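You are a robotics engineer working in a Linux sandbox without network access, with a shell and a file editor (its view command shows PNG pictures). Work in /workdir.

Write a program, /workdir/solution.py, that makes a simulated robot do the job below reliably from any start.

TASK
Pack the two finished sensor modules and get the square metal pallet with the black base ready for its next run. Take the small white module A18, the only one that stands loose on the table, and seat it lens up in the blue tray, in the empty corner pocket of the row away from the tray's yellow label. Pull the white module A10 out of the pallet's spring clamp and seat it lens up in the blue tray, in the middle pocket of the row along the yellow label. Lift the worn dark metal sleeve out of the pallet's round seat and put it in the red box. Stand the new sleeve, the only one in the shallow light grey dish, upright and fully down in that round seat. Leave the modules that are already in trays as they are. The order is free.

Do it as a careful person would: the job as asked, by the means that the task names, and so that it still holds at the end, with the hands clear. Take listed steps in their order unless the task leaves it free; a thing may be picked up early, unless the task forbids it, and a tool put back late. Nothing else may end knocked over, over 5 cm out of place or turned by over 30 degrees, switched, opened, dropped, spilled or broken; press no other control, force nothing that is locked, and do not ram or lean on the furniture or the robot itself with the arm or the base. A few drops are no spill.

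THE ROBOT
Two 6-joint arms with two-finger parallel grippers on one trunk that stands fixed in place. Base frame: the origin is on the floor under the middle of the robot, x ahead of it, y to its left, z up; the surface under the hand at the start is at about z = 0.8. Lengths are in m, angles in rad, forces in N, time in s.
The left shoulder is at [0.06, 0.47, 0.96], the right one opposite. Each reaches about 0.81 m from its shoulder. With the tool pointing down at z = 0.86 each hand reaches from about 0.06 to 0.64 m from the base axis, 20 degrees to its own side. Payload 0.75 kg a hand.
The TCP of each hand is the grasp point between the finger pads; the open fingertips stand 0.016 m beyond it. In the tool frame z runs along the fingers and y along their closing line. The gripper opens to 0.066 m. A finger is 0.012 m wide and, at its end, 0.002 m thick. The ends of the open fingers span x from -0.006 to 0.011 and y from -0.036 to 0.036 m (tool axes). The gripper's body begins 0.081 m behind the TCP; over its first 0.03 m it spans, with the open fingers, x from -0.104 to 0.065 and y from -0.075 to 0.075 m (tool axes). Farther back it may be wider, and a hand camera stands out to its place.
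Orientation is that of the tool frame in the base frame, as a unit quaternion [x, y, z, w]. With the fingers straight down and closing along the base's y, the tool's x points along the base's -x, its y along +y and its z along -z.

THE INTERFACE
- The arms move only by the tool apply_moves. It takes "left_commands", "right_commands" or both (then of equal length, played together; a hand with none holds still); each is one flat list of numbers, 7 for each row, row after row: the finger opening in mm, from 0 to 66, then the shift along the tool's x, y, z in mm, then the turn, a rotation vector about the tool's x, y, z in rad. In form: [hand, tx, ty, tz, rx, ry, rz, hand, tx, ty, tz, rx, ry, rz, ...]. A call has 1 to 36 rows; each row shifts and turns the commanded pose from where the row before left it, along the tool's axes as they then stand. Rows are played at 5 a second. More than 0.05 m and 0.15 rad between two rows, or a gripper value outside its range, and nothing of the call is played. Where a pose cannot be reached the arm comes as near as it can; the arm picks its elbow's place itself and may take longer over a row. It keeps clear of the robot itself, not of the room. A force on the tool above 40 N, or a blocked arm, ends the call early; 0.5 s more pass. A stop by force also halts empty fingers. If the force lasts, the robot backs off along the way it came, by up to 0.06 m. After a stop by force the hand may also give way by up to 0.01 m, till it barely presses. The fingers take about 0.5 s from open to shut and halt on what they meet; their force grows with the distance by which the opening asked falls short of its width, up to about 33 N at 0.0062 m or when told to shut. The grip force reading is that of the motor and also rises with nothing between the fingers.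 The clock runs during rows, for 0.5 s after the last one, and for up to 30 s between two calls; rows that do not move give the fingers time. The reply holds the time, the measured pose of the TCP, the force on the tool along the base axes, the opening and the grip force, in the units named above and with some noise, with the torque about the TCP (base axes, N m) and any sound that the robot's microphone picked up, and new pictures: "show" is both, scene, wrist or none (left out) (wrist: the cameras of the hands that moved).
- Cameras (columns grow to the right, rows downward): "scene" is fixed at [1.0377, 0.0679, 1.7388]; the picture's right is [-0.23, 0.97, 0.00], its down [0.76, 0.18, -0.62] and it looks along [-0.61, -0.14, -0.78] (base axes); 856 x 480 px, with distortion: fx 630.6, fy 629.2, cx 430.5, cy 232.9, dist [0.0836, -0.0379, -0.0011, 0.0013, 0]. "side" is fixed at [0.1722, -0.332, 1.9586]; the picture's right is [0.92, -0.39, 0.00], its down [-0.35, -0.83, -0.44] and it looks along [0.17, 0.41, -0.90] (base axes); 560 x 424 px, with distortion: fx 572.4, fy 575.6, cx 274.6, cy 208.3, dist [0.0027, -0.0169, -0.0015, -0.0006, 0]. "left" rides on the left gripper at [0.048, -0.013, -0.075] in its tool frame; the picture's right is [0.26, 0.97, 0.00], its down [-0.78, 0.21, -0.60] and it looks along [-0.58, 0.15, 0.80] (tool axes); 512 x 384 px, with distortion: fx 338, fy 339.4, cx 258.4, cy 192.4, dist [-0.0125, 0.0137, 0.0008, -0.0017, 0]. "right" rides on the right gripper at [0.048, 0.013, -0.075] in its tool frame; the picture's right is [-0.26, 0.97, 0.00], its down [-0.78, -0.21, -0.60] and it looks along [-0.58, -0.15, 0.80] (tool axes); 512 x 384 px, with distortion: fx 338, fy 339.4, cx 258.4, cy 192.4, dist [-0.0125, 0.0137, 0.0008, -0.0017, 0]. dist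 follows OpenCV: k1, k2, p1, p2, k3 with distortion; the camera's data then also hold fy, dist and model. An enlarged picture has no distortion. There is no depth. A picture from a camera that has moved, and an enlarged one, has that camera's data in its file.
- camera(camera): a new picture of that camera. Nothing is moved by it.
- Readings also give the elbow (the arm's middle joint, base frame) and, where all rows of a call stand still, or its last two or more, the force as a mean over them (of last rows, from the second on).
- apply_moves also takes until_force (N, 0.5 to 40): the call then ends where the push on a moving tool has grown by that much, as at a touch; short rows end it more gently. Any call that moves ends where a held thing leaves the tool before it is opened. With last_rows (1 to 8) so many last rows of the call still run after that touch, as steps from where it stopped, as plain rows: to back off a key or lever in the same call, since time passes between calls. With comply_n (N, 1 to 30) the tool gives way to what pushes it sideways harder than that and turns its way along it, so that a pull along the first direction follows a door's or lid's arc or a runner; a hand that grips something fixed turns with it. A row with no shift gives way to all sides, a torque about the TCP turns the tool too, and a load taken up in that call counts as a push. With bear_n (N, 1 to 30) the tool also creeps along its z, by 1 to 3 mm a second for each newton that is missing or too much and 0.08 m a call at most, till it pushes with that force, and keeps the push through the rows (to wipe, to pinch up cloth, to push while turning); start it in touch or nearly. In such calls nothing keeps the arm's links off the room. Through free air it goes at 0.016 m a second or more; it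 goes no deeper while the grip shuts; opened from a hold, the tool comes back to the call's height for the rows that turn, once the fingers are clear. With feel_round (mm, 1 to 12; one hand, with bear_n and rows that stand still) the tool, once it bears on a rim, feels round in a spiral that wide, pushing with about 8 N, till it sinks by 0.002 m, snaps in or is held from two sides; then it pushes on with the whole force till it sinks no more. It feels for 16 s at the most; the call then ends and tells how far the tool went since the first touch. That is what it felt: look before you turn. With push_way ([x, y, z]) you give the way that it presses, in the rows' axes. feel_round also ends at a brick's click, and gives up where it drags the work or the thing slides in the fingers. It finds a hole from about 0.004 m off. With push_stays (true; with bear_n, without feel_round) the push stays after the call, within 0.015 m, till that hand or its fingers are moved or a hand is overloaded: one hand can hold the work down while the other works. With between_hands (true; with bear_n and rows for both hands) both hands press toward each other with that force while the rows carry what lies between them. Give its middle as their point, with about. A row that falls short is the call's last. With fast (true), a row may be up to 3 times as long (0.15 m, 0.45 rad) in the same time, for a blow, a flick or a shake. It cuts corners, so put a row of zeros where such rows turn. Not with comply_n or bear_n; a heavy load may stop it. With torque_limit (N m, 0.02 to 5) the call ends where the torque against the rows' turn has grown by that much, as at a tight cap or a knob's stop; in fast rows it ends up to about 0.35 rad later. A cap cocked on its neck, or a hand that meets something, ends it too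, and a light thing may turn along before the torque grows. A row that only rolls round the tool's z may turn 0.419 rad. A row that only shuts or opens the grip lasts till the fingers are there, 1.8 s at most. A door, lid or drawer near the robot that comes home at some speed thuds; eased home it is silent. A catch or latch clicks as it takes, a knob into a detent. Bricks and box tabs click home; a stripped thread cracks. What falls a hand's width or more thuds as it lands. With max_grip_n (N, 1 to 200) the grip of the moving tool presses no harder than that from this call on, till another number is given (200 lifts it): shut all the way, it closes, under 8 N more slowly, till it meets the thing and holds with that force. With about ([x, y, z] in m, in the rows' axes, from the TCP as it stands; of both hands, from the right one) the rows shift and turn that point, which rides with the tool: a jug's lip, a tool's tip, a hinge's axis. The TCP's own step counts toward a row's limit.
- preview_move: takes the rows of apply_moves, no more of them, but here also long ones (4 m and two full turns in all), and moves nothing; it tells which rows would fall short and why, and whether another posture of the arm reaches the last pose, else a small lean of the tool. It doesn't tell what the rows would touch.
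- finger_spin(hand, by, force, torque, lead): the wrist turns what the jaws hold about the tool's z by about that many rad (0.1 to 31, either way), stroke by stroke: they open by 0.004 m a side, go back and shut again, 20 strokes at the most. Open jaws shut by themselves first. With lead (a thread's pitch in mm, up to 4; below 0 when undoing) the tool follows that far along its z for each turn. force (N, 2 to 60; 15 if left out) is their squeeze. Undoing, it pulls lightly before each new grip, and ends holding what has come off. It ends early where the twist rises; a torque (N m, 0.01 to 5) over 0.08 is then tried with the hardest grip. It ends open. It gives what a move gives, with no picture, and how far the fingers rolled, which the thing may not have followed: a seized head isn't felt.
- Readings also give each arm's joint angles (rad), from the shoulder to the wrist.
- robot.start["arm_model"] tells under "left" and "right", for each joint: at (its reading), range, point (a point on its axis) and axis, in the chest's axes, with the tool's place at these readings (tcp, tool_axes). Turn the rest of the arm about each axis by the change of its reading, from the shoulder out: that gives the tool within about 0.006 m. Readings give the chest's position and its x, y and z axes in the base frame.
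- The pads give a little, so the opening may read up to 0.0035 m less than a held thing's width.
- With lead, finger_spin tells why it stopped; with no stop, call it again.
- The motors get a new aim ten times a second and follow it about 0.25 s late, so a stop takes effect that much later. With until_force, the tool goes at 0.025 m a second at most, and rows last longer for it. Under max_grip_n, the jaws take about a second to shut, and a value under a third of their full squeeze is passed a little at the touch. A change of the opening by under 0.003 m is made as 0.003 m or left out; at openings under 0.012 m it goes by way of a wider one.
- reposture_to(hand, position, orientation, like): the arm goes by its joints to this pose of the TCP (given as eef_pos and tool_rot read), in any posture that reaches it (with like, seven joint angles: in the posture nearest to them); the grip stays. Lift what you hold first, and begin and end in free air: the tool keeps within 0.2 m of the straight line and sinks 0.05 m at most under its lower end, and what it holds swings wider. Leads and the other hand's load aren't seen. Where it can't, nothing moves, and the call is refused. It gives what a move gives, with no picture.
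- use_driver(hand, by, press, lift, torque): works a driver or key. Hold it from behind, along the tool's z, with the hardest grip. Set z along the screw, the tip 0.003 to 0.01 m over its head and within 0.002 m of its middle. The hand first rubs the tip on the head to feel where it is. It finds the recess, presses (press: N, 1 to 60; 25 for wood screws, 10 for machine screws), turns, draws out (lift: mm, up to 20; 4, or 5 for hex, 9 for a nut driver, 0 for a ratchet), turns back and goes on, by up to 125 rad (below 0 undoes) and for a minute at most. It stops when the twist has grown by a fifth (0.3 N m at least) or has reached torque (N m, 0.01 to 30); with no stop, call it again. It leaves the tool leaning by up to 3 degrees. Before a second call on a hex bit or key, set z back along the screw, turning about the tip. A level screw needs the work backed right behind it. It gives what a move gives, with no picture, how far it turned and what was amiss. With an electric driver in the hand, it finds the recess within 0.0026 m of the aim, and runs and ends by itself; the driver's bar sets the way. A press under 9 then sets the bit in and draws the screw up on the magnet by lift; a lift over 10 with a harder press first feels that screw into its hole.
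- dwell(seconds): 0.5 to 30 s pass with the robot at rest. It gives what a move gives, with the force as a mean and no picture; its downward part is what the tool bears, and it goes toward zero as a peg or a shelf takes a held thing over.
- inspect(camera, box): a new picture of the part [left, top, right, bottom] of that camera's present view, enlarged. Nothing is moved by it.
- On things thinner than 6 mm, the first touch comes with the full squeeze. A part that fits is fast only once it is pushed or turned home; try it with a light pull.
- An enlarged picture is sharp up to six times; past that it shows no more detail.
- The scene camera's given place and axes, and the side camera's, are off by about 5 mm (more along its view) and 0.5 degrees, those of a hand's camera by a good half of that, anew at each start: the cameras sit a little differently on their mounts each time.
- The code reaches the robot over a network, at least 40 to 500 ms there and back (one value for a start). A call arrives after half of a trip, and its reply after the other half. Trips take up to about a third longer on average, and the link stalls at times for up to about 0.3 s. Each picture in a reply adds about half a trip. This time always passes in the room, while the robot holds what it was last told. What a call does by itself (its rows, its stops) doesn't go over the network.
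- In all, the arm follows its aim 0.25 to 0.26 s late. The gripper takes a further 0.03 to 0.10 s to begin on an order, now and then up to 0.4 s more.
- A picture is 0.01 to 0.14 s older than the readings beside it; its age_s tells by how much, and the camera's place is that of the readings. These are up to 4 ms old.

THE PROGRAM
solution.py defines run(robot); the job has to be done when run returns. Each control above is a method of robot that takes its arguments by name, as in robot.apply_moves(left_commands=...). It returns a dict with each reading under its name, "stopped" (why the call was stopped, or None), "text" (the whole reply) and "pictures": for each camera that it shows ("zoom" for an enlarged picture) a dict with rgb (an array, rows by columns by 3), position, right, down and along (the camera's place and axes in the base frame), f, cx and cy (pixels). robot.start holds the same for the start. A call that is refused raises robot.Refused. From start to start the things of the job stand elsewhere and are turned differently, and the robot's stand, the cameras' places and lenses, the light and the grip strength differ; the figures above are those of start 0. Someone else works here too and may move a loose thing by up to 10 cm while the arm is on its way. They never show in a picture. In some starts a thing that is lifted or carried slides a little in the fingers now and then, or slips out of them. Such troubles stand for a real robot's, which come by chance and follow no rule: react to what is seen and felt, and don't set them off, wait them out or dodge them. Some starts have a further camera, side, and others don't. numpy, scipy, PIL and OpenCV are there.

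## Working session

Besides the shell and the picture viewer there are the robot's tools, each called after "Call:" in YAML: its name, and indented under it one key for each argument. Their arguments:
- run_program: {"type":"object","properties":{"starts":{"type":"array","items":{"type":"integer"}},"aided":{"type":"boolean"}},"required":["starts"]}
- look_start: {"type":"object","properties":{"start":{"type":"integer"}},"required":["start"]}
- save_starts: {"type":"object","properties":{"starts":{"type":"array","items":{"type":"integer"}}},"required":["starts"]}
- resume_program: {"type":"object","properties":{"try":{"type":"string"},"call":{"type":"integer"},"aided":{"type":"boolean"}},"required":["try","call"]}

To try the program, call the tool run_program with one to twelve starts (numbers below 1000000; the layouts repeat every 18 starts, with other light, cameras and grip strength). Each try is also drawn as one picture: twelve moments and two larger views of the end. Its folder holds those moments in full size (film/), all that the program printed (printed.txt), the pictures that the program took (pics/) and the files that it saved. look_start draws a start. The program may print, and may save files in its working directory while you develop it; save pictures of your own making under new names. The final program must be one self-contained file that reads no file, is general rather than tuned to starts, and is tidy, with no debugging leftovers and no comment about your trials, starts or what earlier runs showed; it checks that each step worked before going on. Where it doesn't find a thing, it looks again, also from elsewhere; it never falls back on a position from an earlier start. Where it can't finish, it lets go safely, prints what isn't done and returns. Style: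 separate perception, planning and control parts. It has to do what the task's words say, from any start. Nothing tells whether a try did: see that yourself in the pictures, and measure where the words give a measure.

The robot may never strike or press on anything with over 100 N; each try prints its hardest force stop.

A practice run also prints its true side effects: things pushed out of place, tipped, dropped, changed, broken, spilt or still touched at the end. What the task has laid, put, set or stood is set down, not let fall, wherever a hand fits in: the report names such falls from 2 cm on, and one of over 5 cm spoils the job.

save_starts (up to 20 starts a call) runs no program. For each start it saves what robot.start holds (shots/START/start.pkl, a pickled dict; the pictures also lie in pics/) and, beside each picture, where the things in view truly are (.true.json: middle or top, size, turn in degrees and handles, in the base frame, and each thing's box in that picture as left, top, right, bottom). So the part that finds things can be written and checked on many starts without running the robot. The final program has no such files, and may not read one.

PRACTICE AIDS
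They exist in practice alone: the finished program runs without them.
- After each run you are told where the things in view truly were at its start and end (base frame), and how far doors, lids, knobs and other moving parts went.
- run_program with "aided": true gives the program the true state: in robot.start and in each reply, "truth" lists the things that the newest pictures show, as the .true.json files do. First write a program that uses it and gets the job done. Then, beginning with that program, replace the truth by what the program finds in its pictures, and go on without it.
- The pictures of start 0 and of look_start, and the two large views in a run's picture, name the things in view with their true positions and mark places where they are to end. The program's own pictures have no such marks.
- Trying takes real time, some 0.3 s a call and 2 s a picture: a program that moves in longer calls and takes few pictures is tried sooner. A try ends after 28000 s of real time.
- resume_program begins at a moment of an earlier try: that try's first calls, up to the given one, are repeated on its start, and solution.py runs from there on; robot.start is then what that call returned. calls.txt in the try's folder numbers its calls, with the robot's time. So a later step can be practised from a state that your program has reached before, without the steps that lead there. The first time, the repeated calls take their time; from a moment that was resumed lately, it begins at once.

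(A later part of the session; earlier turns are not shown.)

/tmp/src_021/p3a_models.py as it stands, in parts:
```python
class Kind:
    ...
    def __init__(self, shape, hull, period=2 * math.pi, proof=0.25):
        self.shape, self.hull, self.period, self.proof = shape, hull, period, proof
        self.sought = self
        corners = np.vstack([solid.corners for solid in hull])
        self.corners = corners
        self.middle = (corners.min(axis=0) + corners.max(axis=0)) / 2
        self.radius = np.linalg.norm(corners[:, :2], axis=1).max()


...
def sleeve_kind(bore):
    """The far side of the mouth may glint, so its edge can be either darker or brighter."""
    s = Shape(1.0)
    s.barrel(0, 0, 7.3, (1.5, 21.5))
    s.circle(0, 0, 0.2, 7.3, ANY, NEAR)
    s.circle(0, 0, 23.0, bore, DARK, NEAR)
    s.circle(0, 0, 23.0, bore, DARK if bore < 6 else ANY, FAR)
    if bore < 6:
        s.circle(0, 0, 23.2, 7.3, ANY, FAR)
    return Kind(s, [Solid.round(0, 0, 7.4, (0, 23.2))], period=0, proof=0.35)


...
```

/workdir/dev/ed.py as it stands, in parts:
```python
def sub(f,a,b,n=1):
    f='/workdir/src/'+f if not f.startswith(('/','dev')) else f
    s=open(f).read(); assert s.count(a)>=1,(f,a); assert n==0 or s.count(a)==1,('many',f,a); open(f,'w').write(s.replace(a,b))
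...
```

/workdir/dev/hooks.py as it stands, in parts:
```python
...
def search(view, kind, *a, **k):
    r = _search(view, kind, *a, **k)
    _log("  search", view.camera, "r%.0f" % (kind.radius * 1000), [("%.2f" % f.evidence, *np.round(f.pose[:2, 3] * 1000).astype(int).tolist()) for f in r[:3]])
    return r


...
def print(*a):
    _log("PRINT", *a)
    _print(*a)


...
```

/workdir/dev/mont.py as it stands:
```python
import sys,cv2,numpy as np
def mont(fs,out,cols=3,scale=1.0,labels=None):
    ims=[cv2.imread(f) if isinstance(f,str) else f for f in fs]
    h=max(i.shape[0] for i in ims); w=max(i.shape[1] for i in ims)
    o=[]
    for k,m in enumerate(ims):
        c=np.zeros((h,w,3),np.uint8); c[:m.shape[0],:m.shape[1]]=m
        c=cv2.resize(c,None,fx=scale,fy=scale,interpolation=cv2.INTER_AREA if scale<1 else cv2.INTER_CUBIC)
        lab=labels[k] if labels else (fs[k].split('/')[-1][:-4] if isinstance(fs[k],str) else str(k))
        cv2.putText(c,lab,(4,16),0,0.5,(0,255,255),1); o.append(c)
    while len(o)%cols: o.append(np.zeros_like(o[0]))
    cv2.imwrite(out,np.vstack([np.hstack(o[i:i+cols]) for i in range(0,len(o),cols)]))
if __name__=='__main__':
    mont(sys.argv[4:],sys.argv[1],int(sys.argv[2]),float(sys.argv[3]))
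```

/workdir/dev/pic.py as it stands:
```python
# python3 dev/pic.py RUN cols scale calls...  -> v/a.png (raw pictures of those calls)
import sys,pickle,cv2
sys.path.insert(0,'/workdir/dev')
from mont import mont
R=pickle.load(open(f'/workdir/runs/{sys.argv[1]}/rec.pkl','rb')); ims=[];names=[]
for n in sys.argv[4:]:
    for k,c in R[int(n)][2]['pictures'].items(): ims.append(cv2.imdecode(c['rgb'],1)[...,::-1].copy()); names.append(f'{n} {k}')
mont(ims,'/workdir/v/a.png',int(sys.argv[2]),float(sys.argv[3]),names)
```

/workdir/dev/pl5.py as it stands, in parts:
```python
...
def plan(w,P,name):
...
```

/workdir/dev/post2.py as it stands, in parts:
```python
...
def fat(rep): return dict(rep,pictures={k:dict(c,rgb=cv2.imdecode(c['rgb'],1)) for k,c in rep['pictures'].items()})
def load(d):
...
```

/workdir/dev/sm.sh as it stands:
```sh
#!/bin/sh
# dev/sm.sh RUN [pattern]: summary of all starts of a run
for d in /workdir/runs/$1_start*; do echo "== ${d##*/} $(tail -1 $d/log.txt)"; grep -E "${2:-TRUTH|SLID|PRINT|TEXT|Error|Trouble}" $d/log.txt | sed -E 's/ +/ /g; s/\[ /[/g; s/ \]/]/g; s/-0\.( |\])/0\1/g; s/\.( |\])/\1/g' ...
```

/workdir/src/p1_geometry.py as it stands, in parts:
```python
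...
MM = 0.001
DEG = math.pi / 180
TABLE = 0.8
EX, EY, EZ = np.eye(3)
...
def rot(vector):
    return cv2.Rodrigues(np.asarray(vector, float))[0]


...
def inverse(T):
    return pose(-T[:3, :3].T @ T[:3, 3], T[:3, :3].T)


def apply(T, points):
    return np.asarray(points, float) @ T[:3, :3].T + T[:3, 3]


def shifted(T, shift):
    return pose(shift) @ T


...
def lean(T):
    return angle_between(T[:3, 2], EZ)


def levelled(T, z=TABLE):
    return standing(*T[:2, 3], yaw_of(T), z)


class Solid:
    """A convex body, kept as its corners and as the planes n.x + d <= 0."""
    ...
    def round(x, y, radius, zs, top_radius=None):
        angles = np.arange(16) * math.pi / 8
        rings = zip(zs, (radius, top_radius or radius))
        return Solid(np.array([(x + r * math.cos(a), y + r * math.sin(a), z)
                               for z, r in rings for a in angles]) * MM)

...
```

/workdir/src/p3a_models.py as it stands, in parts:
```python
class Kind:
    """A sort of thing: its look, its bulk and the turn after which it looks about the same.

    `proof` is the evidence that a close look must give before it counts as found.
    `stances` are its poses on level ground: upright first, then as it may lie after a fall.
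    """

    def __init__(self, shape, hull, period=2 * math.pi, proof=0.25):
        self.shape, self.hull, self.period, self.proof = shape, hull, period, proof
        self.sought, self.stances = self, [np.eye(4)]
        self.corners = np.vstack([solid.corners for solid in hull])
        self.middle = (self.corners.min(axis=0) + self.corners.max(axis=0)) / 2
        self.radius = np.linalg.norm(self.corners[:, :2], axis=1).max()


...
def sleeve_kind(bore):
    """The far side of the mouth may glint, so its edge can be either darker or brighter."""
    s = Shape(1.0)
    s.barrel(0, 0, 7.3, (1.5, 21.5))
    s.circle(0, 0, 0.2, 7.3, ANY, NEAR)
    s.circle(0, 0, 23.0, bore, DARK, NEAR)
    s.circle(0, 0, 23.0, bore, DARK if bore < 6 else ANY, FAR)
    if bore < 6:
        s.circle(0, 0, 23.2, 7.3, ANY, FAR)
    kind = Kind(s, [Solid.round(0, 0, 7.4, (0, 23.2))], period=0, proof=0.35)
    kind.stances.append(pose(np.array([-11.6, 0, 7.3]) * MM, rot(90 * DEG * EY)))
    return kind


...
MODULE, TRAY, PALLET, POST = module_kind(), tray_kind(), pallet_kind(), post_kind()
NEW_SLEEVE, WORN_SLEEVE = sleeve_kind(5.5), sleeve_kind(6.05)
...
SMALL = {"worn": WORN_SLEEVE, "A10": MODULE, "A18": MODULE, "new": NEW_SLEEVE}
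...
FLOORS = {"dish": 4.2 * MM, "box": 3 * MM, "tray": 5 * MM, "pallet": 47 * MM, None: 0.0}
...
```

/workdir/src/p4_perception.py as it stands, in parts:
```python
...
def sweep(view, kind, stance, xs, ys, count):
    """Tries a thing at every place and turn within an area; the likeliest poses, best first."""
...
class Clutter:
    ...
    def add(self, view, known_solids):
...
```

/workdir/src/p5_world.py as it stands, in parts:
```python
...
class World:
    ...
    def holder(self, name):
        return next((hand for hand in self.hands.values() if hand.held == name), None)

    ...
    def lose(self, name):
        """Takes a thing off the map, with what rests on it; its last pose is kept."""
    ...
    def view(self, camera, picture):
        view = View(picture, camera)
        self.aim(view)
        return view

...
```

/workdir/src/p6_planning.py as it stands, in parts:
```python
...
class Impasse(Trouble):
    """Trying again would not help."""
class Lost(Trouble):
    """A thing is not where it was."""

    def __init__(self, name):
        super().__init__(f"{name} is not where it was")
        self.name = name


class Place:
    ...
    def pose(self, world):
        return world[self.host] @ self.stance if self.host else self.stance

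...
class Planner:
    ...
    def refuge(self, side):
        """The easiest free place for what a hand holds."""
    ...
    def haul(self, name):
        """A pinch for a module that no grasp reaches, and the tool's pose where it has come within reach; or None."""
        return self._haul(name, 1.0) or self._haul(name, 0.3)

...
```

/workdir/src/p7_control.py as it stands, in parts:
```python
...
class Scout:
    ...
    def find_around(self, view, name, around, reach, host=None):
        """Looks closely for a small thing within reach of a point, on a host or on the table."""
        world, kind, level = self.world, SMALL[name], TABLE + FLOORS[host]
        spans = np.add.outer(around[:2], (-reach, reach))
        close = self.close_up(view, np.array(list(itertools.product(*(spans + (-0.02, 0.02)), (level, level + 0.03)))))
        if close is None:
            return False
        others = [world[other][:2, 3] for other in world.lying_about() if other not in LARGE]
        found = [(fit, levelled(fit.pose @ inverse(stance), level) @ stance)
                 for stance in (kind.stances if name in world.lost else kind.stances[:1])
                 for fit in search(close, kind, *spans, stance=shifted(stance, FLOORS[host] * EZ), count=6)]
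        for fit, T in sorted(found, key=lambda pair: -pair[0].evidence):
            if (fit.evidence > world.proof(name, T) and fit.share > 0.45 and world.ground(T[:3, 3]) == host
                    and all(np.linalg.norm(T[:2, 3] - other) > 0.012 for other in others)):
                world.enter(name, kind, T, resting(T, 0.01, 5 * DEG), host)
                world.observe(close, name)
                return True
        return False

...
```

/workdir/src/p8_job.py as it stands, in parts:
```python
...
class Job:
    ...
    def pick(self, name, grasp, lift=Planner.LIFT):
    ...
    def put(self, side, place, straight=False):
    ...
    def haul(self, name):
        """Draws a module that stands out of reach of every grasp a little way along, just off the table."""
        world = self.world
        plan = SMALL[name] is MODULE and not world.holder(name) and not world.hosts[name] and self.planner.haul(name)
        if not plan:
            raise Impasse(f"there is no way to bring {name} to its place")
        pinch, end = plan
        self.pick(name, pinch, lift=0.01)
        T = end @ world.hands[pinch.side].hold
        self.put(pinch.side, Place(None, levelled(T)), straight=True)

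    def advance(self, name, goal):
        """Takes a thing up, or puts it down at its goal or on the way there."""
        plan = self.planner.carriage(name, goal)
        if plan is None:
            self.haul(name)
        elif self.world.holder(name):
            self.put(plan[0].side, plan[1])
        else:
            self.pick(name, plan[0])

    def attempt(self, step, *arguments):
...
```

Call:
run_program:
  starts: [100,101,102]
  aided: true

```text
start 100: the program ran to its end; ended at 493 s after 163 calls; force stops 0; side effects: none; picture: runs/025_start100/film.png
truly, at the start (base frame, m): sensor module middle [0.564, 0.072, 0.814], turned 140.0 degrees; blue module tray back right pocket top [0.441, -0.124, 0.805], turned -90.0 degrees; sensor module middle [0.374, 0.126, 0.872], turned -90.0 degrees; blue module tray front middle pocket top [0.387, -0.07, 0.805], turned -90.0 degrees; worn lens sleeve middle [0.425, 0.142, 0.858], turned -90.0 degrees; red reject box middle [0.312, 0.386, 0.817], turned 145.0 degrees; lens sleeve middle [0.599, 0.185, 0.815], turned -90.0 degrees; round pallet seat top [0.425, 0.142, 0.847], turned -90.0 degrees; blue module tray middle [0.414, -0.07, 0.807], turned -90.0 degrees; sensor module middle [0.441, -0.016, 0.819], turned -90.0 degrees; nest jaw middle [0.384, 0.095, 0.852], slid to 0.0004 (shut 0.0, open 0.006); workpiece pallet middle [0.404, 0.13, 0.835], turned -90.0 degrees; pressure knob middle [0.535, 0.37, 0.866], turned to 0.0 degrees (shut -90.0, open 45.0); sensor module middle [0.601, -0.269, 0.819], turned -89.0 degrees; sensor module middle [0.602, -0.323, 0.819], turned -89.0 degrees; sleeve dish middle [0.599, 0.185, 0.808], turned -86.0 degrees
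truly, at the end (base frame, m): sensor module middle [0.441, -0.123, 0.819], turned -90.0 degrees; blue module tray back right pocket top [0.441, -0.124, 0.805], turned -90.0 degrees; sensor module middle [0.386, -0.071, 0.819], turned -90.0 degrees; blue module tray front middle pocket top [0.387, -0.07, 0.805], turned -90.0 degrees; worn lens sleeve middle [0.336, 0.325, 0.807], turned -34.0 degrees; red reject box middle [0.312, 0.386, 0.817], turned 145.0 degrees; lens sleeve middle [0.425, 0.141, 0.858], turned -142.0 degrees; round pallet seat top [0.425, 0.142, 0.847], turned -90.0 degrees; pressure knob middle [0.535, 0.37, 0.866], turned to 0.0 degrees (shut -90.0, open 45.0); trim dial middle [0.5, -0.468, 0.849], turned to 0.0 degrees (shut -90.0, open 90.0); air valve lever middle [0.535, 0.471, 0.865], turned to 0.0 degrees (shut 0.0, open 90.0); store button middle [0.492, -0.522, 0.843], slid to -0.0 (shut 0.0, open 0.003); workpiece pallet middle [0.404, 0.13, 0.835], turned -90.0 degrees; nest jaw middle [0.384, 0.095, 0.852], slid to -0.0 (shut 0.0, open 0.006); tester hood middle [0.618, -0.505, 0.868], turned to -0.0 degrees (shut 0.0, open 105.0); sensor module middle [0.603, -0.377, 0.819], turned -89.0 degrees
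truly, parts that move: nest jaw slides from 0 (shut) to 6 (open) mm: 0.4 at the start, -0 to 0.6 on the way, -0 at the end; pressure knob turns from -90 (shut) to 45 (open) degrees: 0 at the start, 0 to 0 on the way, 0 at the end; air valve lever turns from 0 (shut) to 90 (open) degrees: 0 at the start, 0 to 0 on the way, 0 at the end; alcohol dispenser dish slides from 0 (shut) to 5 (open) mm: -0 at the start, -0 to -0 on the way, -0 at the end; tester hood turns from 0 (shut) to 105 (open) degrees: -0 at the start, -0 to -0 on the way, -0 at the end; trim dial turns from -90 (shut) to 90 (open) degrees: 0 at the start, 0 to 0 on the way, 0 at the end; store button slides from 0 (shut) to 3 (open) mm: -0 at the start, -0 to -0 on the way, -0 at the end; pallet stopper slides from 0 (shut) to 12 (open) mm: -0 at the start, -0 to -0 on the way, -0 at the end
the held thing left the tool
there is no way to bring worn to its place
the held thing left the tool
new does not sit between the fingers as planned
there is no way to bring worn to its place
Not done: the worn sleeve in the red box

start 101: the program ran to its end; ended at 481 s after 158 calls; force stops 0; side effects: none; picture: runs/025_start101/film.png
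truly, at the start (base frame, m): sensor module middle [0.657, -0.156, 0.814], turned -63.0 degrees; blue module tray back right pocket top [0.436, -0.324, 0.805], turned -90.0 degrees; sensor module middle [0.369, -0.074, 0.872], turned -90.0 degrees; blue module tray front middle pocket top [0.382, -0.27, 0.805], turned -90.0 degrees; worn lens sleeve middle [0.42, -0.058, 0.858], turned -90.0 degrees; red reject box middle [0.458, 0.133, 0.817], turned -34.0 degrees; lens sleeve middle [0.594, -0.015, 0.815], turned -90.0 degrees; round pallet seat top [0.42, -0.058, 0.847], turned -90.0 degrees; workpiece pallet middle [0.399, -0.07, 0.835], turned -90.0 degrees; nest jaw middle [0.379, -0.105, 0.852], slid to 0.0004 (shut 0.0, open 0.006); pressure knob middle [0.585, 0.17, 0.866], turned to 0.0 degrees (shut -90.0, open 45.0); blue module tray middle [0.409, -0.27, 0.807], turned -90.0 degrees; sensor module middle [0.436, -0.216, 0.819], turned -90.0 degrees; air valve lever middle [0.585, 0.271, 0.865], turned to 0.0 degrees (shut 0.0, open 90.0); sleeve dish middle [0.594, -0.015, 0.808], turned -86.0 degrees; alcohol dispenser dish middle [0.565, 0.4, 0.863], slid to -0.0 (shut 0.0, open 0.005)
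truly, at the end (base frame, m): sensor module middle [0.438, -0.324, 0.819], turned -89.0 degrees; blue module tray back right pocket top [0.439, -0.324, 0.805], turned -89.0 degrees; sensor module middle [0.384, -0.271, 0.819], turned -89.0 degrees; blue module tray front middle pocket top [0.385, -0.271, 0.805], turned -89.0 degrees; worn lens sleeve middle [0.458, 0.134, 0.815], turned -114.0 degrees; red reject box middle [0.458, 0.133, 0.817], turned -34.0 degrees; lens sleeve middle [0.507, -0.143, 0.807], turned 10.0 degrees; round pallet seat top [0.42, -0.058, 0.847], turned -90.0 degrees; blue module tray middle [0.412, -0.271, 0.807], turned -89.0 degrees; sensor module middle [0.437, -0.216, 0.819], turned -89.0 degrees; alcohol dispenser dish middle [0.565, 0.4, 0.863], slid to -0.0 (shut 0.0, open 0.005); nest jaw middle [0.379, -0.105, 0.852], slid to -0.0 (shut 0.0, open 0.006); alcohol dispenser middle [0.565, 0.4, 0.827], turned -90.0 degrees; air valve lever middle [0.585, 0.271, 0.865], turned to 0.0 degrees (shut 0.0, open 90.0); workpiece pallet middle [0.399, -0.07, 0.835], turned -90.0 degrees
truly, parts that move: nest jaw slides from 0 (shut) to 6 (open) mm: 0.4 at the start, -0 to 0.6 on the way, -0 at the end; pressure knob turns from -90 (shut) to 45 (open) degrees: 0 at the start, 0 to 0 on the way, 0 at the end; air valve lever turns from 0 (shut) to 90 (open) degrees: 0 at the start, 0 to 0 on the way, 0 at the end; alcohol dispenser dish slides from 0 (shut) to 5 (open) mm: -0 at the start, -0 to -0 on the way, -0 at the end; pallet stopper slides from 0 (shut) to 12 (open) mm: -0 at the start, -0 to -0 on the way, -0 at the end
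the held thing left the tool
worn is not where it was
new is not where it was
the held thing left the tool
there is no way to bring new to its place
there is no way to bring new to its place
Not done: the new sleeve in the round seat

start 102: the program ran to its end; ended at 340 s after 107 calls; force stops 0; side effects: none; picture: runs/025_start102/film.png
truly, at the start (base frame, m): sensor module middle [0.411, 0.008, 0.814], turned 11.0 degrees; blue module tray back right pocket top [0.316, -0.124, 0.805], turned -90.0 degrees; sensor module middle [0.249, 0.126, 0.872], turned -90.0 degrees; blue module tray front middle pocket top [0.262, -0.07, 0.805], turned -90.0 degrees; worn lens sleeve middle [0.3, 0.142, 0.858], turned -90.0 degrees; red reject box middle [0.389, 0.359, 0.817], turned 4.0 degrees; lens sleeve middle [0.474, 0.185, 0.815], turned -90.0 degrees; round pallet seat top [0.3, 0.142, 0.847], turned -90.0 degrees; sensor module middle [0.316, -0.016, 0.819], turned -90.0 degrees; blue module tray middle [0.289, -0.07, 0.807], turned -90.0 degrees; nest jaw middle [0.259, 0.095, 0.852], slid to 0.0004 (shut 0.0, open 0.006); workpiece pallet middle [0.279, 0.13, 0.835], turned -90.0 degrees; pressure knob middle [0.535, 0.37, 0.866], turned to 0.0 degrees (shut -90.0, open 45.0); sensor module middle [0.476, -0.269, 0.819], turned -89.0 degrees; sleeve dish middle [0.474, 0.185, 0.808], turned -86.0 degrees; air valve lever middle [0.535, 0.471, 0.865], turned to 0.0 degrees (shut 0.0, open 90.0)
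truly, at the end (base frame, m): sensor module middle [0.315, -0.124, 0.819], turned -90.0 degrees; blue module tray back right pocket top [0.316, -0.124, 0.805], turned -90.0 degrees; sensor module middle [0.262, -0.07, 0.819], turned 90.0 degrees; blue module tray front middle pocket top [0.262, -0.07, 0.805], turned -90.0 degrees; worn lens sleeve middle [0.388, 0.324, 0.815], turned -59.0 degrees; red reject box middle [0.389, 0.359, 0.817], turned 4.0 degrees; lens sleeve middle [0.3, 0.142, 0.858], turned -72.0 degrees; round pallet seat top [0.3, 0.142, 0.847], turned -90.0 degrees; workpiece pallet middle [0.279, 0.13, 0.835], turned -90.0 degrees; pressure knob middle [0.535, 0.37, 0.866], turned to 0.0 degrees (shut -90.0, open 45.0); trim dial middle [0.5, -0.468, 0.849], turned to 0.0 degrees (shut -90.0, open 90.0); sensor module middle [0.478, -0.377, 0.819], turned -89.0 degrees; sensor module middle [0.477, -0.323, 0.819], turned -89.0 degrees; nest jaw middle [0.259, 0.095, 0.852], slid to -0.0 (shut 0.0, open 0.006); air valve lever middle [0.535, 0.471, 0.865], turned to 0.0 degrees (shut 0.0, open 90.0); sensor module middle [0.476, -0.269, 0.819], turned -89.0 degrees
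truly, parts that move: nest jaw slides from 0 (shut) to 6 (open) mm: 0.4 at the start, -0 to 0.6 on the way, -0 at the end; pressure knob turns from -90 (shut) to 45 (open) degrees: 0 at the start, 0 to 0 on the way, 0 at the end; air valve lever turns from 0 (shut) to 90 (open) degrees: 0 at the start, 0 to 0 on the way, 0 at the end; trim dial turns from -90 (shut) to 90 (open) degrees: 0 at the start, 0 to 0 on the way, 0 at the end; alcohol dispenser dish slides from 0 (shut) to 5 (open) mm: -0 at the start, -0 to -0 on the way, -0 at the end
the held thing left the tool
the held thing left the tool
```

```bash
cd /workdir && dev/sm.sh 025 "TRUTH|FAULT|PRINT|PLAN (worn|new)" 150 16; ls runs/025_start10[01]/plan*; cat dev/pl5.py | head -30
```

```text
== 025_start100 [163] cpu 102
[14] PLAN worn left w 15 tilt 0 r 0.0 to box [310.8 393.4 803.1] yaw 10
[22] PLAN worn left w 14 tilt -0 r 0.0 to box [310.3 392.7 803.1] yaw 25
[23] FAULT drop worn from [346.1 355.9 882.8]
[24] TRUTH worn was held [350 350 893] [336 325 807] tilt 90 yaw -34.0
[25] PRINT the held thing left the tool
[31] PLAN worn none
[31] PRINT there is no way to bring worn to its place
[105] PLAN new left w 15 tilt -15 r 0.0 to pallet [421.1 149.8 847] yaw 15
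[114] PLAN new left w 14 tilt -15 r 0.0 to pallet [421.1 149.9 847] yaw 15
[115] FAULT drop new from [520.5 179.5 868.3]
[116] TRUTH new was held [525 173 881] [491 193 811] tilt 180 yaw -158.0
[117] PRINT the held thing left the tool
[126] PLAN new left w 15 tilt 15 r 0.0 to pallet [421.1 149.9 846.8] yaw 14
[135] PRINT new does not sit between the fingers as planned
[137] PLAN new left w 15 tilt 15 r 0.0 to pallet [421.1 149.8 846.8] yaw 14
[147] PLAN new left w 14 tilt 15 r 0.0 to pallet [421.1 149.9 846.8] yaw 14
== 025_start101 [158] cpu 119
[14] PLAN worn left w 15 tilt -25 r 0.0 to box [449.8 132.8 803.2] yaw 25
[22] PLAN worn left w 14 tilt -25 r 0.0 to box [449.2 132 803.2] yaw 25
[23] FAULT drop worn from [442 21.7 882.4]
[24] TRUTH worn was held [451 23 893] [451 23 811] tilt 0 yaw -79.0
[25] PRINT the held thing left the tool
[32] PLAN worn left w 15 tilt 15 r 0.0 to box [449.6 131.8 803.2] yaw 146
[36] PRINT worn is not where it was
[40] PLAN worn left w 15 tilt -20 r 0.0 to box [450 131.3 803.5] yaw -34
[50] PLAN worn left w 14 tilt -20 r 0.0 to box [450.5 131 803.6] yaw -34
[114] TRUTH A18 was held [435 -324 819] [439 -324 819] tilt 0 yaw -89.0
[114] TRUTH pk18 was held [436 -324 805] [440 -324 805] tilt None yaw -89.0
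[114] TRUTH pk10 moved [382 -270 805] [385 -271 805] tilt None yaw -89.0
[115] PLAN new right w 15 tilt 40 r 0.0 to pallet [411 -59.8 846.6] yaw 60
[119] TRUTH new moved [594 -15 815] [611 10 815] tilt 0 yaw -90.0
[119] PRINT new is not where it was
[125] PLAN new right w 15 tilt 45 r 0.0 to pallet [411.2 -59.8 846.6] yaw 60
== 025_start102 [107] cpu 83
[14] PLAN worn left w 15 tilt 0 r 0.0 to box [390.7 356.5 803.4] yaw 34
[21] PLAN worn left w 14 tilt -0 r 0.0 to box [390.7 356.2 803.3] yaw 34
[22] FAULT drop worn from [386.8 320.8 860.5]
[23] TRUTH worn was held [388 324 871] [388 324 815] tilt 0 yaw -59.0
[24] PRINT the held thing left the tool
[66] PLAN new left w 15 tilt 0 r 0.0 to pallet [300.2 141.5 846.8] yaw -0
[74] PLAN new left w 13 tilt 1 r 0.0 to pallet [300.2 141.6 846.8] yaw 15
[75] FAULT drop new from [354 143.2 882.8]
[76] TRUTH new was held [355 143 895] [355 142 858] tilt 0 yaw -73.0
[77] PRINT the held thing left the tool
[82] PLAN new left w 15 tilt 0 r 0.0 to pallet [300.4 141.7 846.7] yaw -0
[89] PLAN new left w 14 tilt 0 r 0.0 to pallet [300.4 141.7 846.6] yaw -0
runs/025_start100/plan014.pkl
runs/025_start100/plan022.pkl
runs/025_start100/plan031.pkl
runs/025_start100/plan038.pkl
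runs/025_start100/plan048.pkl
runs/025_start100/plan057.pkl
runs/025_start100/plan065.pkl
runs/025_start100/plan077.pkl
runs/025_start100/plan087.pkl
runs/025_start100/plan096.pkl
runs/025_start100/plan105.pkl
runs/025_start100/plan114.pkl
runs/025_start100/plan126.pkl
runs/025_start100/plan137.pkl
runs/025_start100/plan147.pkl
runs/025_start100/plan159.pkl
runs/025_start101/plan014.pkl
runs/025_start101/plan022.pkl
runs/025_start101/plan032.pkl
runs/025_start101/plan040.pkl
runs/025_start101/plan050.pkl
runs/025_start101/plan058.pkl
runs/025_start101/plan071.pkl
runs/025_start101/plan079.pkl
runs/025_start101/plan092.pkl
runs/025_start101/plan098.pkl
runs/025_start101/plan109.pkl
runs/025_start101/plan115.pkl
runs/025_start101/plan125.pkl
runs/025_start101/plan137.pkl
runs/025_start101/plan150.pkl
runs/025_start101/plan154.pkl
from pl1 import *
GO={'worn':Place("box", pose(.003*EZ), leeway=12 * MM),'A10':Place("tray", POCKETS[-1, 0], 4 * MM, 1.5 * MM),'A18':Place("tray", POCKETS[1,-1], 4 * MM, 1.5 * MM),'new':Place("pallet", SEAT, 4.2 * MM, 1.3 * MM)}
def plan(w,P,name):
    goal=GO[name]; o=name+':'; tot=0
    for k in range(3):
        try: g,pl=P.carriage(name,goal)
        except Trouble as e: return o+' FAIL',99
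        r=Room(w,g.side,g.width+.013,w.hulls(name),name,1,.013)
        c=[min(20,float(P._awkwardness(g.side,X@g.pose))+P._tightness(r,X,g)) for X in (w[name],pl.pose(w))]
        o+=' %s%.0f%s%+.0f(%.0f,%.0f)'%(g.side[0],g.width*1000,'~%.0f'%g.roughness*int(g.roughness>.1),math.degrees(math.asin(g.pose[2,0])),*c); tot+=sum(c)+g.roughness+6*(k>0)
        w.belief.values[name]=pl.pose(w)
        if goal.holds(w,name): break
    return o,tot
if __name__=='__main__':
  for i in range(int(sys.argv[1]),18,2):
    w,v=truth_world(i); P=Planner(w); t0=time.time(); a=plan(w,P,'worn')[0]; keep=dict(w.belief.values); res=[]
    for order in (('A10','A18'),):
        w.belief.values.update(keep); r=[plan(w,P,n) for n in order]; res.append((' '.join(x[0] for x in r),sum(x[1] for x in r)))
    print('%2d'%i,a,plan(w,P,'new')[0],'|',res[0][0],'=%.0f'%res[0][1],'%.0fs'%(time.time()-t0),flush=True)
```

```bash
cd /workdir && sed -n 250,300p src/p4_perception.py; grep -E "search|PLAN worn" runs/024_start97/log.txt | sed -n 10,34p | cut -c1-120; python3 dev/pic.py 024_start97 3 0.6 27 32 $(grep -E "search (le|ri).* r7" runs/024_start97/log.txt | grep -oE "^\[[0-9]+" | tr -d '[' | uniq | head -1)
```

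```text
def sweep(view, kind, stance, xs, ys, count):
    """Tries a thing at every place and turn within an area; the likeliest poses, best first."""
    cell = float(np.clip(kind.radius / 28, 0.9 * MM, 3 * MM))
    rim = kind.radius + 0.02 + kind.middle[2]
    z = TABLE + apply(stance, kind.middle)[2]
    flat, real = overhead(view, (xs[0] - rim, xs[1] + rim), (ys[0] - rim, ys[1] + rim), z, cell)
    gx, gy = flat.slopes(1.1)
    pad = int(rim / cell)
    maps = {}

    def likeness_map(sector, tone):
        if (sector, tone) not in maps:
            nx, ny = math.cos(sector * math.pi / 8), math.sin(sector * math.pi / 8)
            across, along = gx * nx + gy * ny, np.linalg.norm(gx * ny - gy * nx, axis=2)
            across = -(across @ np.float32(tone)) if any(tone) else np.linalg.norm(across, axis=2)
            maps[sector, tone] = np.pad(real * (across - along) / (np.abs(across) + along + 0.15), pad)
        return maps[sector, tone]

    tile = 0.35 * (view.pose[2, 3] - z)
    period = 2 * math.pi if lean(stance) > DEG else kind.period
    turns = np.arange(0, period, 3 * cell / max(kind.radius, 0.012)) if period else [0.0]
    found = []
    borders = [np.linspace(*span, math.ceil((span[1] - span[0]) / tile) + 1) for span in (xs, ys)]
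    for (x0, x1), (y0, y1) in itertools.product(*(zip(line, line[1:]) for line in borders)):
        rows, columns = (math.ceil(span / 2 / cell) for span in (x1 - x0, y1 - y0))
        for turn in turns:
            T = standing((x0 + x1) / 2, (y0 + y1) / 2, turn) @ stance
            outline = Outline(flat, kind.shape, T, most=110, clipped=False)
            sectors = np.round(np.arctan2(*outline.normals.T[::-1]) * 8 / math.pi).astype(int) % 16
            total = np.zeros((2 * rows + 1, 2 * columns + 1), np.float32)
            for (u, v), sector, tone in zip(np.round(outline.pixels).astype(int) + pad, sectors, outline.tones):
                part = likeness_map(sector, tuple(tone))[max(v - rows, 0):v + rows + 1,
                                                         max(u - columns, 0):u + columns + 1]
                if part.shape == total.shape:
                    total += part
            peaks = np.argwhere(total >= cv2.dilate(total, np.ones((9, 9))))
            for i, j in peaks[np.argsort(-total[tuple(peaks.T)])[:count]]:
                found.append((total[i, j] / max(len(outline), 40),
                              shifted(T, ((i - rows) * cell, (j - columns) * cell, 0))))
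    best = []
    for score, T in sorted(found, key=lambda pair: -pair[0]):
        near = [other for other in best if np.linalg.norm(other[:3, 3] - T[:3, 3]) < 0.6 * kind.radius]
        if len(near) < 3 and all(np.linalg.norm(difference(other, T)[3:]) > 25 * DEG for other in near):
            best.append(T)
        if len(best) == count:
            break
    return best


def search(view, kind, xs, ys, stance=np.eye(4), count=8):
    """Fits of a thing that has this stance on the table anywhere within an area, the best first."""
[16] PLAN worn left w 15 tilt -5 r 0.0 to box [380.4 405.7 803.2] yaw 7
[32]   search scene r7 [('0.30', 559, 202), ('0.29', 449, 135), ('0.16', 508, 204)]
[32]   search scene r7 [('0.10', 464, 192), ('0.00', 431, 135), ('0.00', 467, 178)]
[33]   search scene r7 [('0.15', 609, 41), ('0.10', 627, 45), ('0.07', 625, 70)]
[33]   search scene r7 [('0.32', 621, 47), ('0.28', 625, 56), ('0.23', 616, 39)]
[34]   search scene r7 [('0.09', 558, 192), ('0.06', 546, 201), ('0.05', 566, 199)]
[34]   search scene r7 [('0.25', 561, 185), ('0.24', 578, 198), ('0.22', 578, 206)]
[35]   search scene r7 [('0.20', 559, 68), ('0.13', 564, 76), ('0.05', 577, 66)]
[35]   search scene r7 [('0.28', 560, 93), ('0.25', 577, 95), ('0.20', 553, 39)]
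[36]   search scene r7 [('0.25', 412, 203), ('0.08', 406, 217), ('0.06', 435, 217)]
[36]   search scene r7 [('0.27', 422, 198), ('0.26', 432, 204), ('0.21', 399, 196)]
[37]   search scene r7 [('0.18', 550, 43), ('0.08', 566, 40), ('0.04', 557, 29)]
[37]   search scene r7 [('0.26', 553, 64), ('0.05', 550, 18), ('0.04', 550, 40)]
[38]   search scene r7 [('0.05', 655, 162), ('0.04', 641, 152), ('0.04', 654, 167)]
[38]   search scene r7 [('0.12', 646, 177), ('0.09', 643, 154), ('0.09', 666, 147)]
[39]   search scene r7 [('0.42', 679, 181), ('0.06', 655, 162), ('0.05', 653, 186)]
[39]   search scene r7 [('0.53', 672, 169), ('0.52', 672, 169), ('0.50', 683, 188)]
[42]   search side r7 [('0.62', 547, 181), ('0.57', 450, 182), ('0.32', 501, 67)]
[42]   search side r7 [('0.00', 475, 206), ('0.00', 487, 206), ('0.00', 442, 74)]
[42] PLAN worn left w 15 tilt -10 r 0.0 to box [381.8 405.1 802.9] yaw 22
[48]   search scene r7 [('0.27', 449, 135), ('0.27', 560, 202), ('0.15', 463, 158)]
[48]   search scene r7 [('0.09', 464, 192), ('0.00', 432, 135), ('0.00', 432, 158)]
[49]   search scene r7 [('0.05', 655, 162), ('0.05', 641, 153), ('0.05', 640, 163)]
[49]   search scene r7 [('0.13', 642, 153), ('0.12', 647, 148), ('0.10', 666, 147)]
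[50]   search scene r7 [('0.08', 559, 192), ('0.06', 548, 201), ('0.04', 573, 218)]
```

View /workdir/v/a.png

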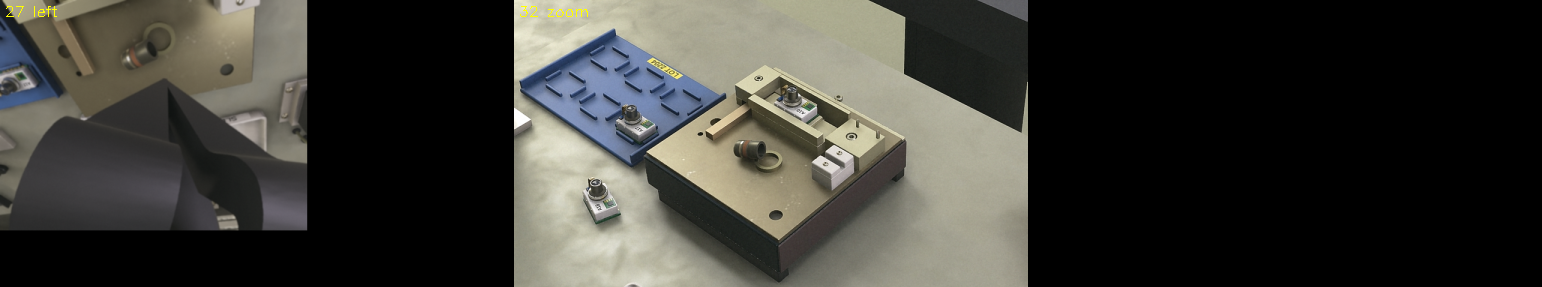

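```bash
cd /workdir && sed -n 300,312p src/p4_perception.py; cat dev/ask1.py; sed -n 1,40p dev/pl1.py
```

```text
    """Fits of a thing that has this stance on the table anywhere within an area, the best first."""
    flips = np.arange(0, kind.period, kind.sought.period) if kind.period else [0]
    starts = [T @ standing(0, 0, flip, 0) for T in sweep(view, kind.sought, stance, xs, ys, count) for flip in flips]
    fits = [refine(view, kind.shape, Fit(T, resting(T, 0.01, 6 * DEG, 0.004, 0.5 * DEG)), reach=2.5) for T in starts]
    return sorted(fits, key=lambda fit: -fit.evidence)


def has_colours(view, shape, T):
    return all(np.percentile(sample(view.tones, view.project(apply(T, points))[0]) @ hue, 65) > 0.3
               for points, hue in shape.patches)


def bare_table(view):
# askew fit on the recorded pictures of start 79
from post2 import *
d='/workdir/runs/021_start79'; w,sc,views,S=load(d); R=pickle.load(open(d+'/rec.pkl','rb'))
t0=time.time(); sc.find_post(views); print(w['post'][:3,3],time.time()-t0)
np.set_printoptions(precision=1,suppress=True)
for n,c in ((42,'scene'),(43,'scene'),(52,'side'),(53,'side')):
    v=w.view(c,fat(R[n][2])['pictures']['zoom']); T=w['pallet']@CLAMP; ties={'pallet':adjoint(inverse(CLAMP))}
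    for L in (resting(T,2*MM,5*DEG),spread(3*MM,10*DEG)):
        t0=time.time(); f=w.try_pose(v,MODULE,T,L,ties)[1]; e=difference(T,f.pose)
        print(n,c,'%.2f'%f.evidence,f.count,e[:3]/MM,e[3:]/DEG,'%.1fs'%(time.time()-t0))
from lib import *
from t2 import knob
import time
def truth_world(i):
    st=pickle.load(open(f'/workdir/shots/{i}/start.pkl','rb')); w=World(st); th=things(i); k=knob(i)
    if np.isnan(k[0]): k=np.array([.64,th['pallet'][1,3]+.24,0])
    th['post']=standing(*(k+[-.04,-.52,0])[:2])
    for n,kind in dict(pallet=PALLET,tray=TRAY,box=BOX,dish=DISH,post=POST,A18=MODULE,A10=MODULE,A17=MODULE,worn=WORN_SLEEVE,new=NEW_SLEEVE).items():
        w.enter(n,kind,th[n],resting(th[n],.01,5*DEG))
    v=w.view('scene',st['pictures']['scene'])
    for n in ('pallet','tray','box','dish','post'): w.observe(v,n)
    w.aim(v); w.clutter.add(v,w.hulls())
    if 'side' in st['pictures']:
        v2=w.view('side',st['pictures']['side'])
        for n in ('pallet','tray','box','dish','post'): w.observe(v2,n)
        w.aim(v2); w.clutter.add(v2,w.hulls())
    for n in th: w.belief.values[n]=th[n]
    for s in SIDES: w.hands[s].joints=joints_for(s,pose((.26,.38*(1 if s=='left' else -1),1.12),POINTING_DOWN))
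    return w,v
def cmap(w,P,v):
    f,_=overhead(v,(.15,.9),(-.7,.7),TABLE,.002); im=f.rgb[:375,:700,::-1].copy(); c=w.clutter
    up=lambda a:cv2.resize(np.float32(a),(700,375),interpolation=0)
    im[...,1]=np.clip(im[...,1]+up(c.bare)*40,0,255); im[...,2]=np.clip(im[...,2]+up(c.heights)*1800,0,255)
    for s in P._free_spots('new'): cv2.circle(im,tuple(((s.pose(w)[:2,3]-(.15,-.7))/.002).astype(int)[::-1].tolist()),3,(255,0,0),-1)
    return im
if __name__=='__main__':
  for i in range(int(sys.argv[1]),18,int(sys.argv[2])):
    w,v=truth_world(i); P=Planner(w); cv2.imwrite(f'/tmp/cl{i}.png',cmap(w,P,v)); out=[]; t0=time.time()
    for name,goal in (('worn',Place('box',BOX_FLOOR)),('A10',Place('tray',POCKETS[-1,0])),('A18',Place('tray',POCKETS[1,-1])),('new',Place('pallet',SEAT))):
        o=name+':'
        for k in range(3):
            try: g,pl=P.carriage(name,goal)
            except Trouble as e: o+=' FAIL'; break
            T=w[name]@g.pose; U=pl.pose(w)@g.pose; r=Room(w,g.side,g.width+.013,name)
            o+=' %s%.0f t%+.0f s%.0f/%.0f'%(g.side[0],g.width*1000,math.degrees(math.asin(g.pose[2,0])),r.slack(w.joints_for(g.side,T))[1]*1000,r.slack(w.joints_for(g.side,U))[1]*1000)
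            w.belief.values[name]=pl.pose(w)
            if pl.host==goal.host and np.allclose(pl.stance[:3,3],goal.stance[:3,3]): break
            o+=' @(%.2f,%.2f)'%tuple(pl.pose(w)[:2,3])+(pl.host or '')
        out.append(o)
    print(i,' | '.join(out),'spots',len(P._free_spots('new')),'%.0fs'%(time.time()-t0),flush=True)
```

```bash
cd /workdir/dev && sed -n 1,25p post2.py | cut -c1-220; cat > ly1.py <<'E'
# lying sleeve search on recorded pictures
from post2 import *
np.set_printoptions(precision=0,suppress=True)
for run,calls in (('024_start97',(32,42)),('024_start98',(29,38))):
    d='/workdir/runs/'+run; w,sc,views,S=load(d); R=pickle.load(open(d+'/rec.pkl','rb'))
    for n in ('worn',):
        if n in w: w.lose(n)
    for n in calls:
        c=R[n][1]['camera']; v=w.view(c,fat(R[n][2])['pictures']['zoom']); t=R[n][2].get('truth') or R[n-3][2]['truth']
        print(run,n,c,[x['centre'] for x in t if 'worn' in x['name']])
        spans=np.add.outer(w['pallet'][:2,3],(-.08,.08))
        for count in (6,30):
          for st in WORN_SLEEVE.stances:
            t0=time.time(); F=search(v,WORN_SLEEVE,*spans,stance=shifted(st,0.047*EZ),count=count)
            print(count,[('%.2f %.2f'%(f.evidence,f.share),apply(f.pose,WORN_SLEEVE.middle)*1000) for f in F[:3]],'%.1fs'%(time.time()-t0))
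E
python3 ly1.py
```

```text
import sys,glob,pickle,re,time,os
src=''.join(open(f).read() for f in sorted(glob.glob('/workdir/src/p*.py'))); exec(src)
def fat(rep): return dict(rep,pictures={k:dict(c,rgb=cv2.imdecode(c['rgb'],1)) for k,c in rep['pictures'].items()})
def load(d):
    cache=f'/tmp/sv_{os.path.basename(d)}.pkl'
    if not os.path.exists(cache):
        R=pickle.load(open(d+'/rec.pkl','rb'))[:40]; out=[R[0]]; 
        for r in R[1:]:
            if r[0]=='apply_moves' and any(x[0]=='camera' for x in out): break
            if r[0]!='inspect': out.append(r)
        pickle.dump(out,open(cache,'wb'))
    R=pickle.load(open(cache,'rb'))
    S=eval(re.search(r"SURVEY (\{.*?\}) \{",open(d+'/log.txt').read())[1])
    w=World(fat(R[0][2])); sc=Scout(None,w); views=[]
    for r in R[1:]:
        if r[0]=='apply_moves': w.take_reading(r[2])
    for n in ('pallet','tray','box','dish'):
        if n in S: T=standing(S[n][0]*MM,S[n][1]*MM,S[n][2]*DEG); w.enter(n,LARGE[n],T,resting(T,.006,1*DEG))
    for r in R[1:]:
        if r[0]=='camera':
            c=r[1]['camera']; v=w.view(c,fat(r[2])['pictures'][c])
            if c in SIDES: w.calibrate(v)
            sc.study(v); views.append(v)
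    for v in views: w.aim(v)
    return w,sc,views,S
024_start97 32 scene [[0.511, 0.126, 0.857]]
6 [('0.30 0.75', array([557., 202., 856.])), ('0.24 0.53', array([447., 134., 858.])), ('0.15 1.00', array([507., 203., 859.]))] 0.5s
6 [('0.18 0.55', array([472., 100., 854.])), ('0.00 0.00', array([466., 182., 854.])), ('0.00 0.00', array([430.,  93., 854.]))] 0.3s
30 [('0.30 0.75', array([557., 202., 856.])), ('0.24 0.53', array([447., 134., 858.])), ('0.17 0.47', array([454., 190., 858.]))] 1.1s
30 [('0.34 0.97', array([507.,  85., 854.])), ('0.31 0.42', array([426., 184., 854.])), ('0.27 0.42', array([426., 183., 855.]))] 0.8s
024_start97 42 side [[0.511, 0.126, 0.857]]
6 [('0.62 0.63', array([546., 182., 857.])), ('0.57 0.63', array([449., 182., 857.])), ('0.33 0.64', array([501.,  67., 859.]))] 0.3s
6 [('0.00 0.00', array([470., 195., 854.])), ('0.00 0.00', array([486., 195., 854.])), ('0.00 0.00', array([437., 156., 854.]))] 0.3s
30 [('0.62 0.63', array([546., 182., 857.])), ('0.57 0.63', array([449., 182., 857.])), ('0.33 0.64', array([501.,  67., 859.]))] 0.9s
30 [('0.46 1.00', array([506., 136., 854.])), ('0.45 1.00', array([550.,  58., 854.])), ('0.41 1.00', array([551., 198., 854.]))] 0.8s
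024_start98 29 scene [[0.344, 0.132, 0.857]]
6 [('0.29 0.88', array([382., 203., 857.])), ('0.18 0.78', array([337.,  91., 858.])), ('0.18 0.49', array([277., 194., 858.]))] 0.4s
6 [('0.36 1.00', array([330.,  91., 854.])), ('0.11 0.29', array([286.,  78., 854.])), ('0.00 0.00', array([251.,  99., 854.]))] 0.4s
30 [('0.29 0.88', array([382., 203., 857.])), ('0.24 0.56', array([270., 140., 858.])), ('0.18 0.78', array([337.,  91., 858.]))] 1.4s
30 [('0.40 0.34', array([273., 164., 854.])), ('0.36 1.00', array([330.,  91., 854.])), ('0.32 1.00', array([329.,  53., 852.]))] 1.2s
024_start98 38 scene [[0.344, 0.132, 0.857]]
6 [('0.23 0.93', array([383., 203., 857.])), ('0.18 0.89', array([304.,  90., 859.])), ('0.18 0.49', array([277., 194., 858.]))] 0.4s
6 [('0.33 1.00', array([330.,  91., 854.])), ('0.25 0.21', array([259.,  96., 854.])), ('0.00 0.00', array([251.,  99., 854.]))] 0.4s
30 [('0.25 0.56', array([270., 140., 858.])), ('0.23 0.93', array([383., 203., 857.])), ('0.18 0.89', array([304.,  90., 859.]))] 1.4s
30 [('0.39 0.34', array([273., 164., 854.])), ('0.33 1.00', array([330.,  91., 854.])), ('0.32 1.00', array([328.,  53., 852.]))] 1.1s
```

```bash
cd /workdir && python3 - <<'E'
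import sys
sys.path.insert(0,'/workdir/dev')
from ed import *
sub('p3a_models.py','''    `stances` are its poses on level ground: upright first, then as it may lie after a fall.
''','')
sub('p3a_models.py','self.sought, self.stances = self, [np.eye(4)]','self.sought = self')
sub('p3a_models.py','''    kind = Kind(s, [Solid.round(0, 0, 7.4, (0, 23.2))], period=0, proof=0.35)
    kind.stances.append(pose(np.array([-11.6, 0, 7.3]) * MM, rot(90 * DEG * EY)))
    return kind
''','''    return Kind(s, [Solid.round(0, 0, 7.4, (0, 23.2))], period=0, proof=0.35)
''')
sub('p7_control.py','''        found = [(fit, levelled(fit.pose @ inverse(stance), level) @ stance)
                 for stance in (kind.stances if name in world.lost else kind.stances[:1])
                 for fit in search(close, kind, *spans, stance=shifted(stance, FLOORS[host] * EZ), count=6)]
        for fit, T in sorted(found, key=lambda pair: -pair[0].evidence):
''','''        for fit in search(close, kind, *spans, level, count=6):
            T = levelled(fit.pose, level)
''')
sub('p4_perception.py','def sweep(view, kind, stance, xs, ys, count):','def sweep(view, kind, xs, ys, level, count):')
sub('p4_perception.py','z = TABLE + apply(stance, kind.middle)[2]','z = level + kind.middle[2]')
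sub('p4_perception.py','''    period = 2 * math.pi if lean(stance) > DEG else kind.period
    turns = np.arange(0, period, 3 * cell / max(kind.radius, 0.012)) if period else [0.0]
''','''    turns = np.arange(0, kind.period, 3 * cell / kind.radius) if kind.period else [0.0]
''')
sub('p4_perception.py','(y0 + y1) / 2, turn) @ stance','(y0 + y1) / 2, turn, level)')
sub('p4_perception.py','def search(view, kind, xs, ys, stance=np.eye(4), count=8):','def search(view, kind, xs, ys, level=TABLE, count=8):')
sub('p4_perception.py','Fits of a thing that has this stance on the table anywhere within an area, the best first.','Fits of a thing that stands on a level anywhere within an area, the best first.')
sub('p4_perception.py','sweep(view, kind.sought, stance, xs, ys, count)','sweep(view, kind.sought, xs, ys, level, count)')
sub('p6_planning.py','''    """A thing is not where it was."""

    def __init__(self, name):
        super().__init__(f"{name} is not where it was")
''','''    """A thing has to be looked for anew."""

    def __init__(self, name, why="is not where it was"):
        super().__init__(f"{name} {why}")
''')
sub('p8_job.py','''        plan = SMALL[name] is MODULE and not world.holder(name) and not world.hosts[name] and self.planner.haul(name)
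        if not plan:
            raise Impasse(f"there is no way to bring {name} to its place")
''','''        plan = SMALL[name] is MODULE and not world.hosts[name] and self.planner.haul(name)
        if not plan:
            raise Lost(name, "cannot be taken where it seems to be")
''')
sub('p8_job.py','''        if plan is None:
            self.haul(name)
        elif self.world.holder(name):
            self.put(plan[0].side, plan[1])
        else:
            self.pick(name, plan[0])
''','''        hand = self.world.holder(name)
        if hand:
            self.put(hand.side, plan[1] if plan else self.planner.refuge(hand.side))
        elif plan:
            self.pick(name, plan[0])
        else:
            self.haul(name)
''')
E
grep -n "stance" src/p4_perception.py; ./build.sh dev
```

```text
(no output)
```

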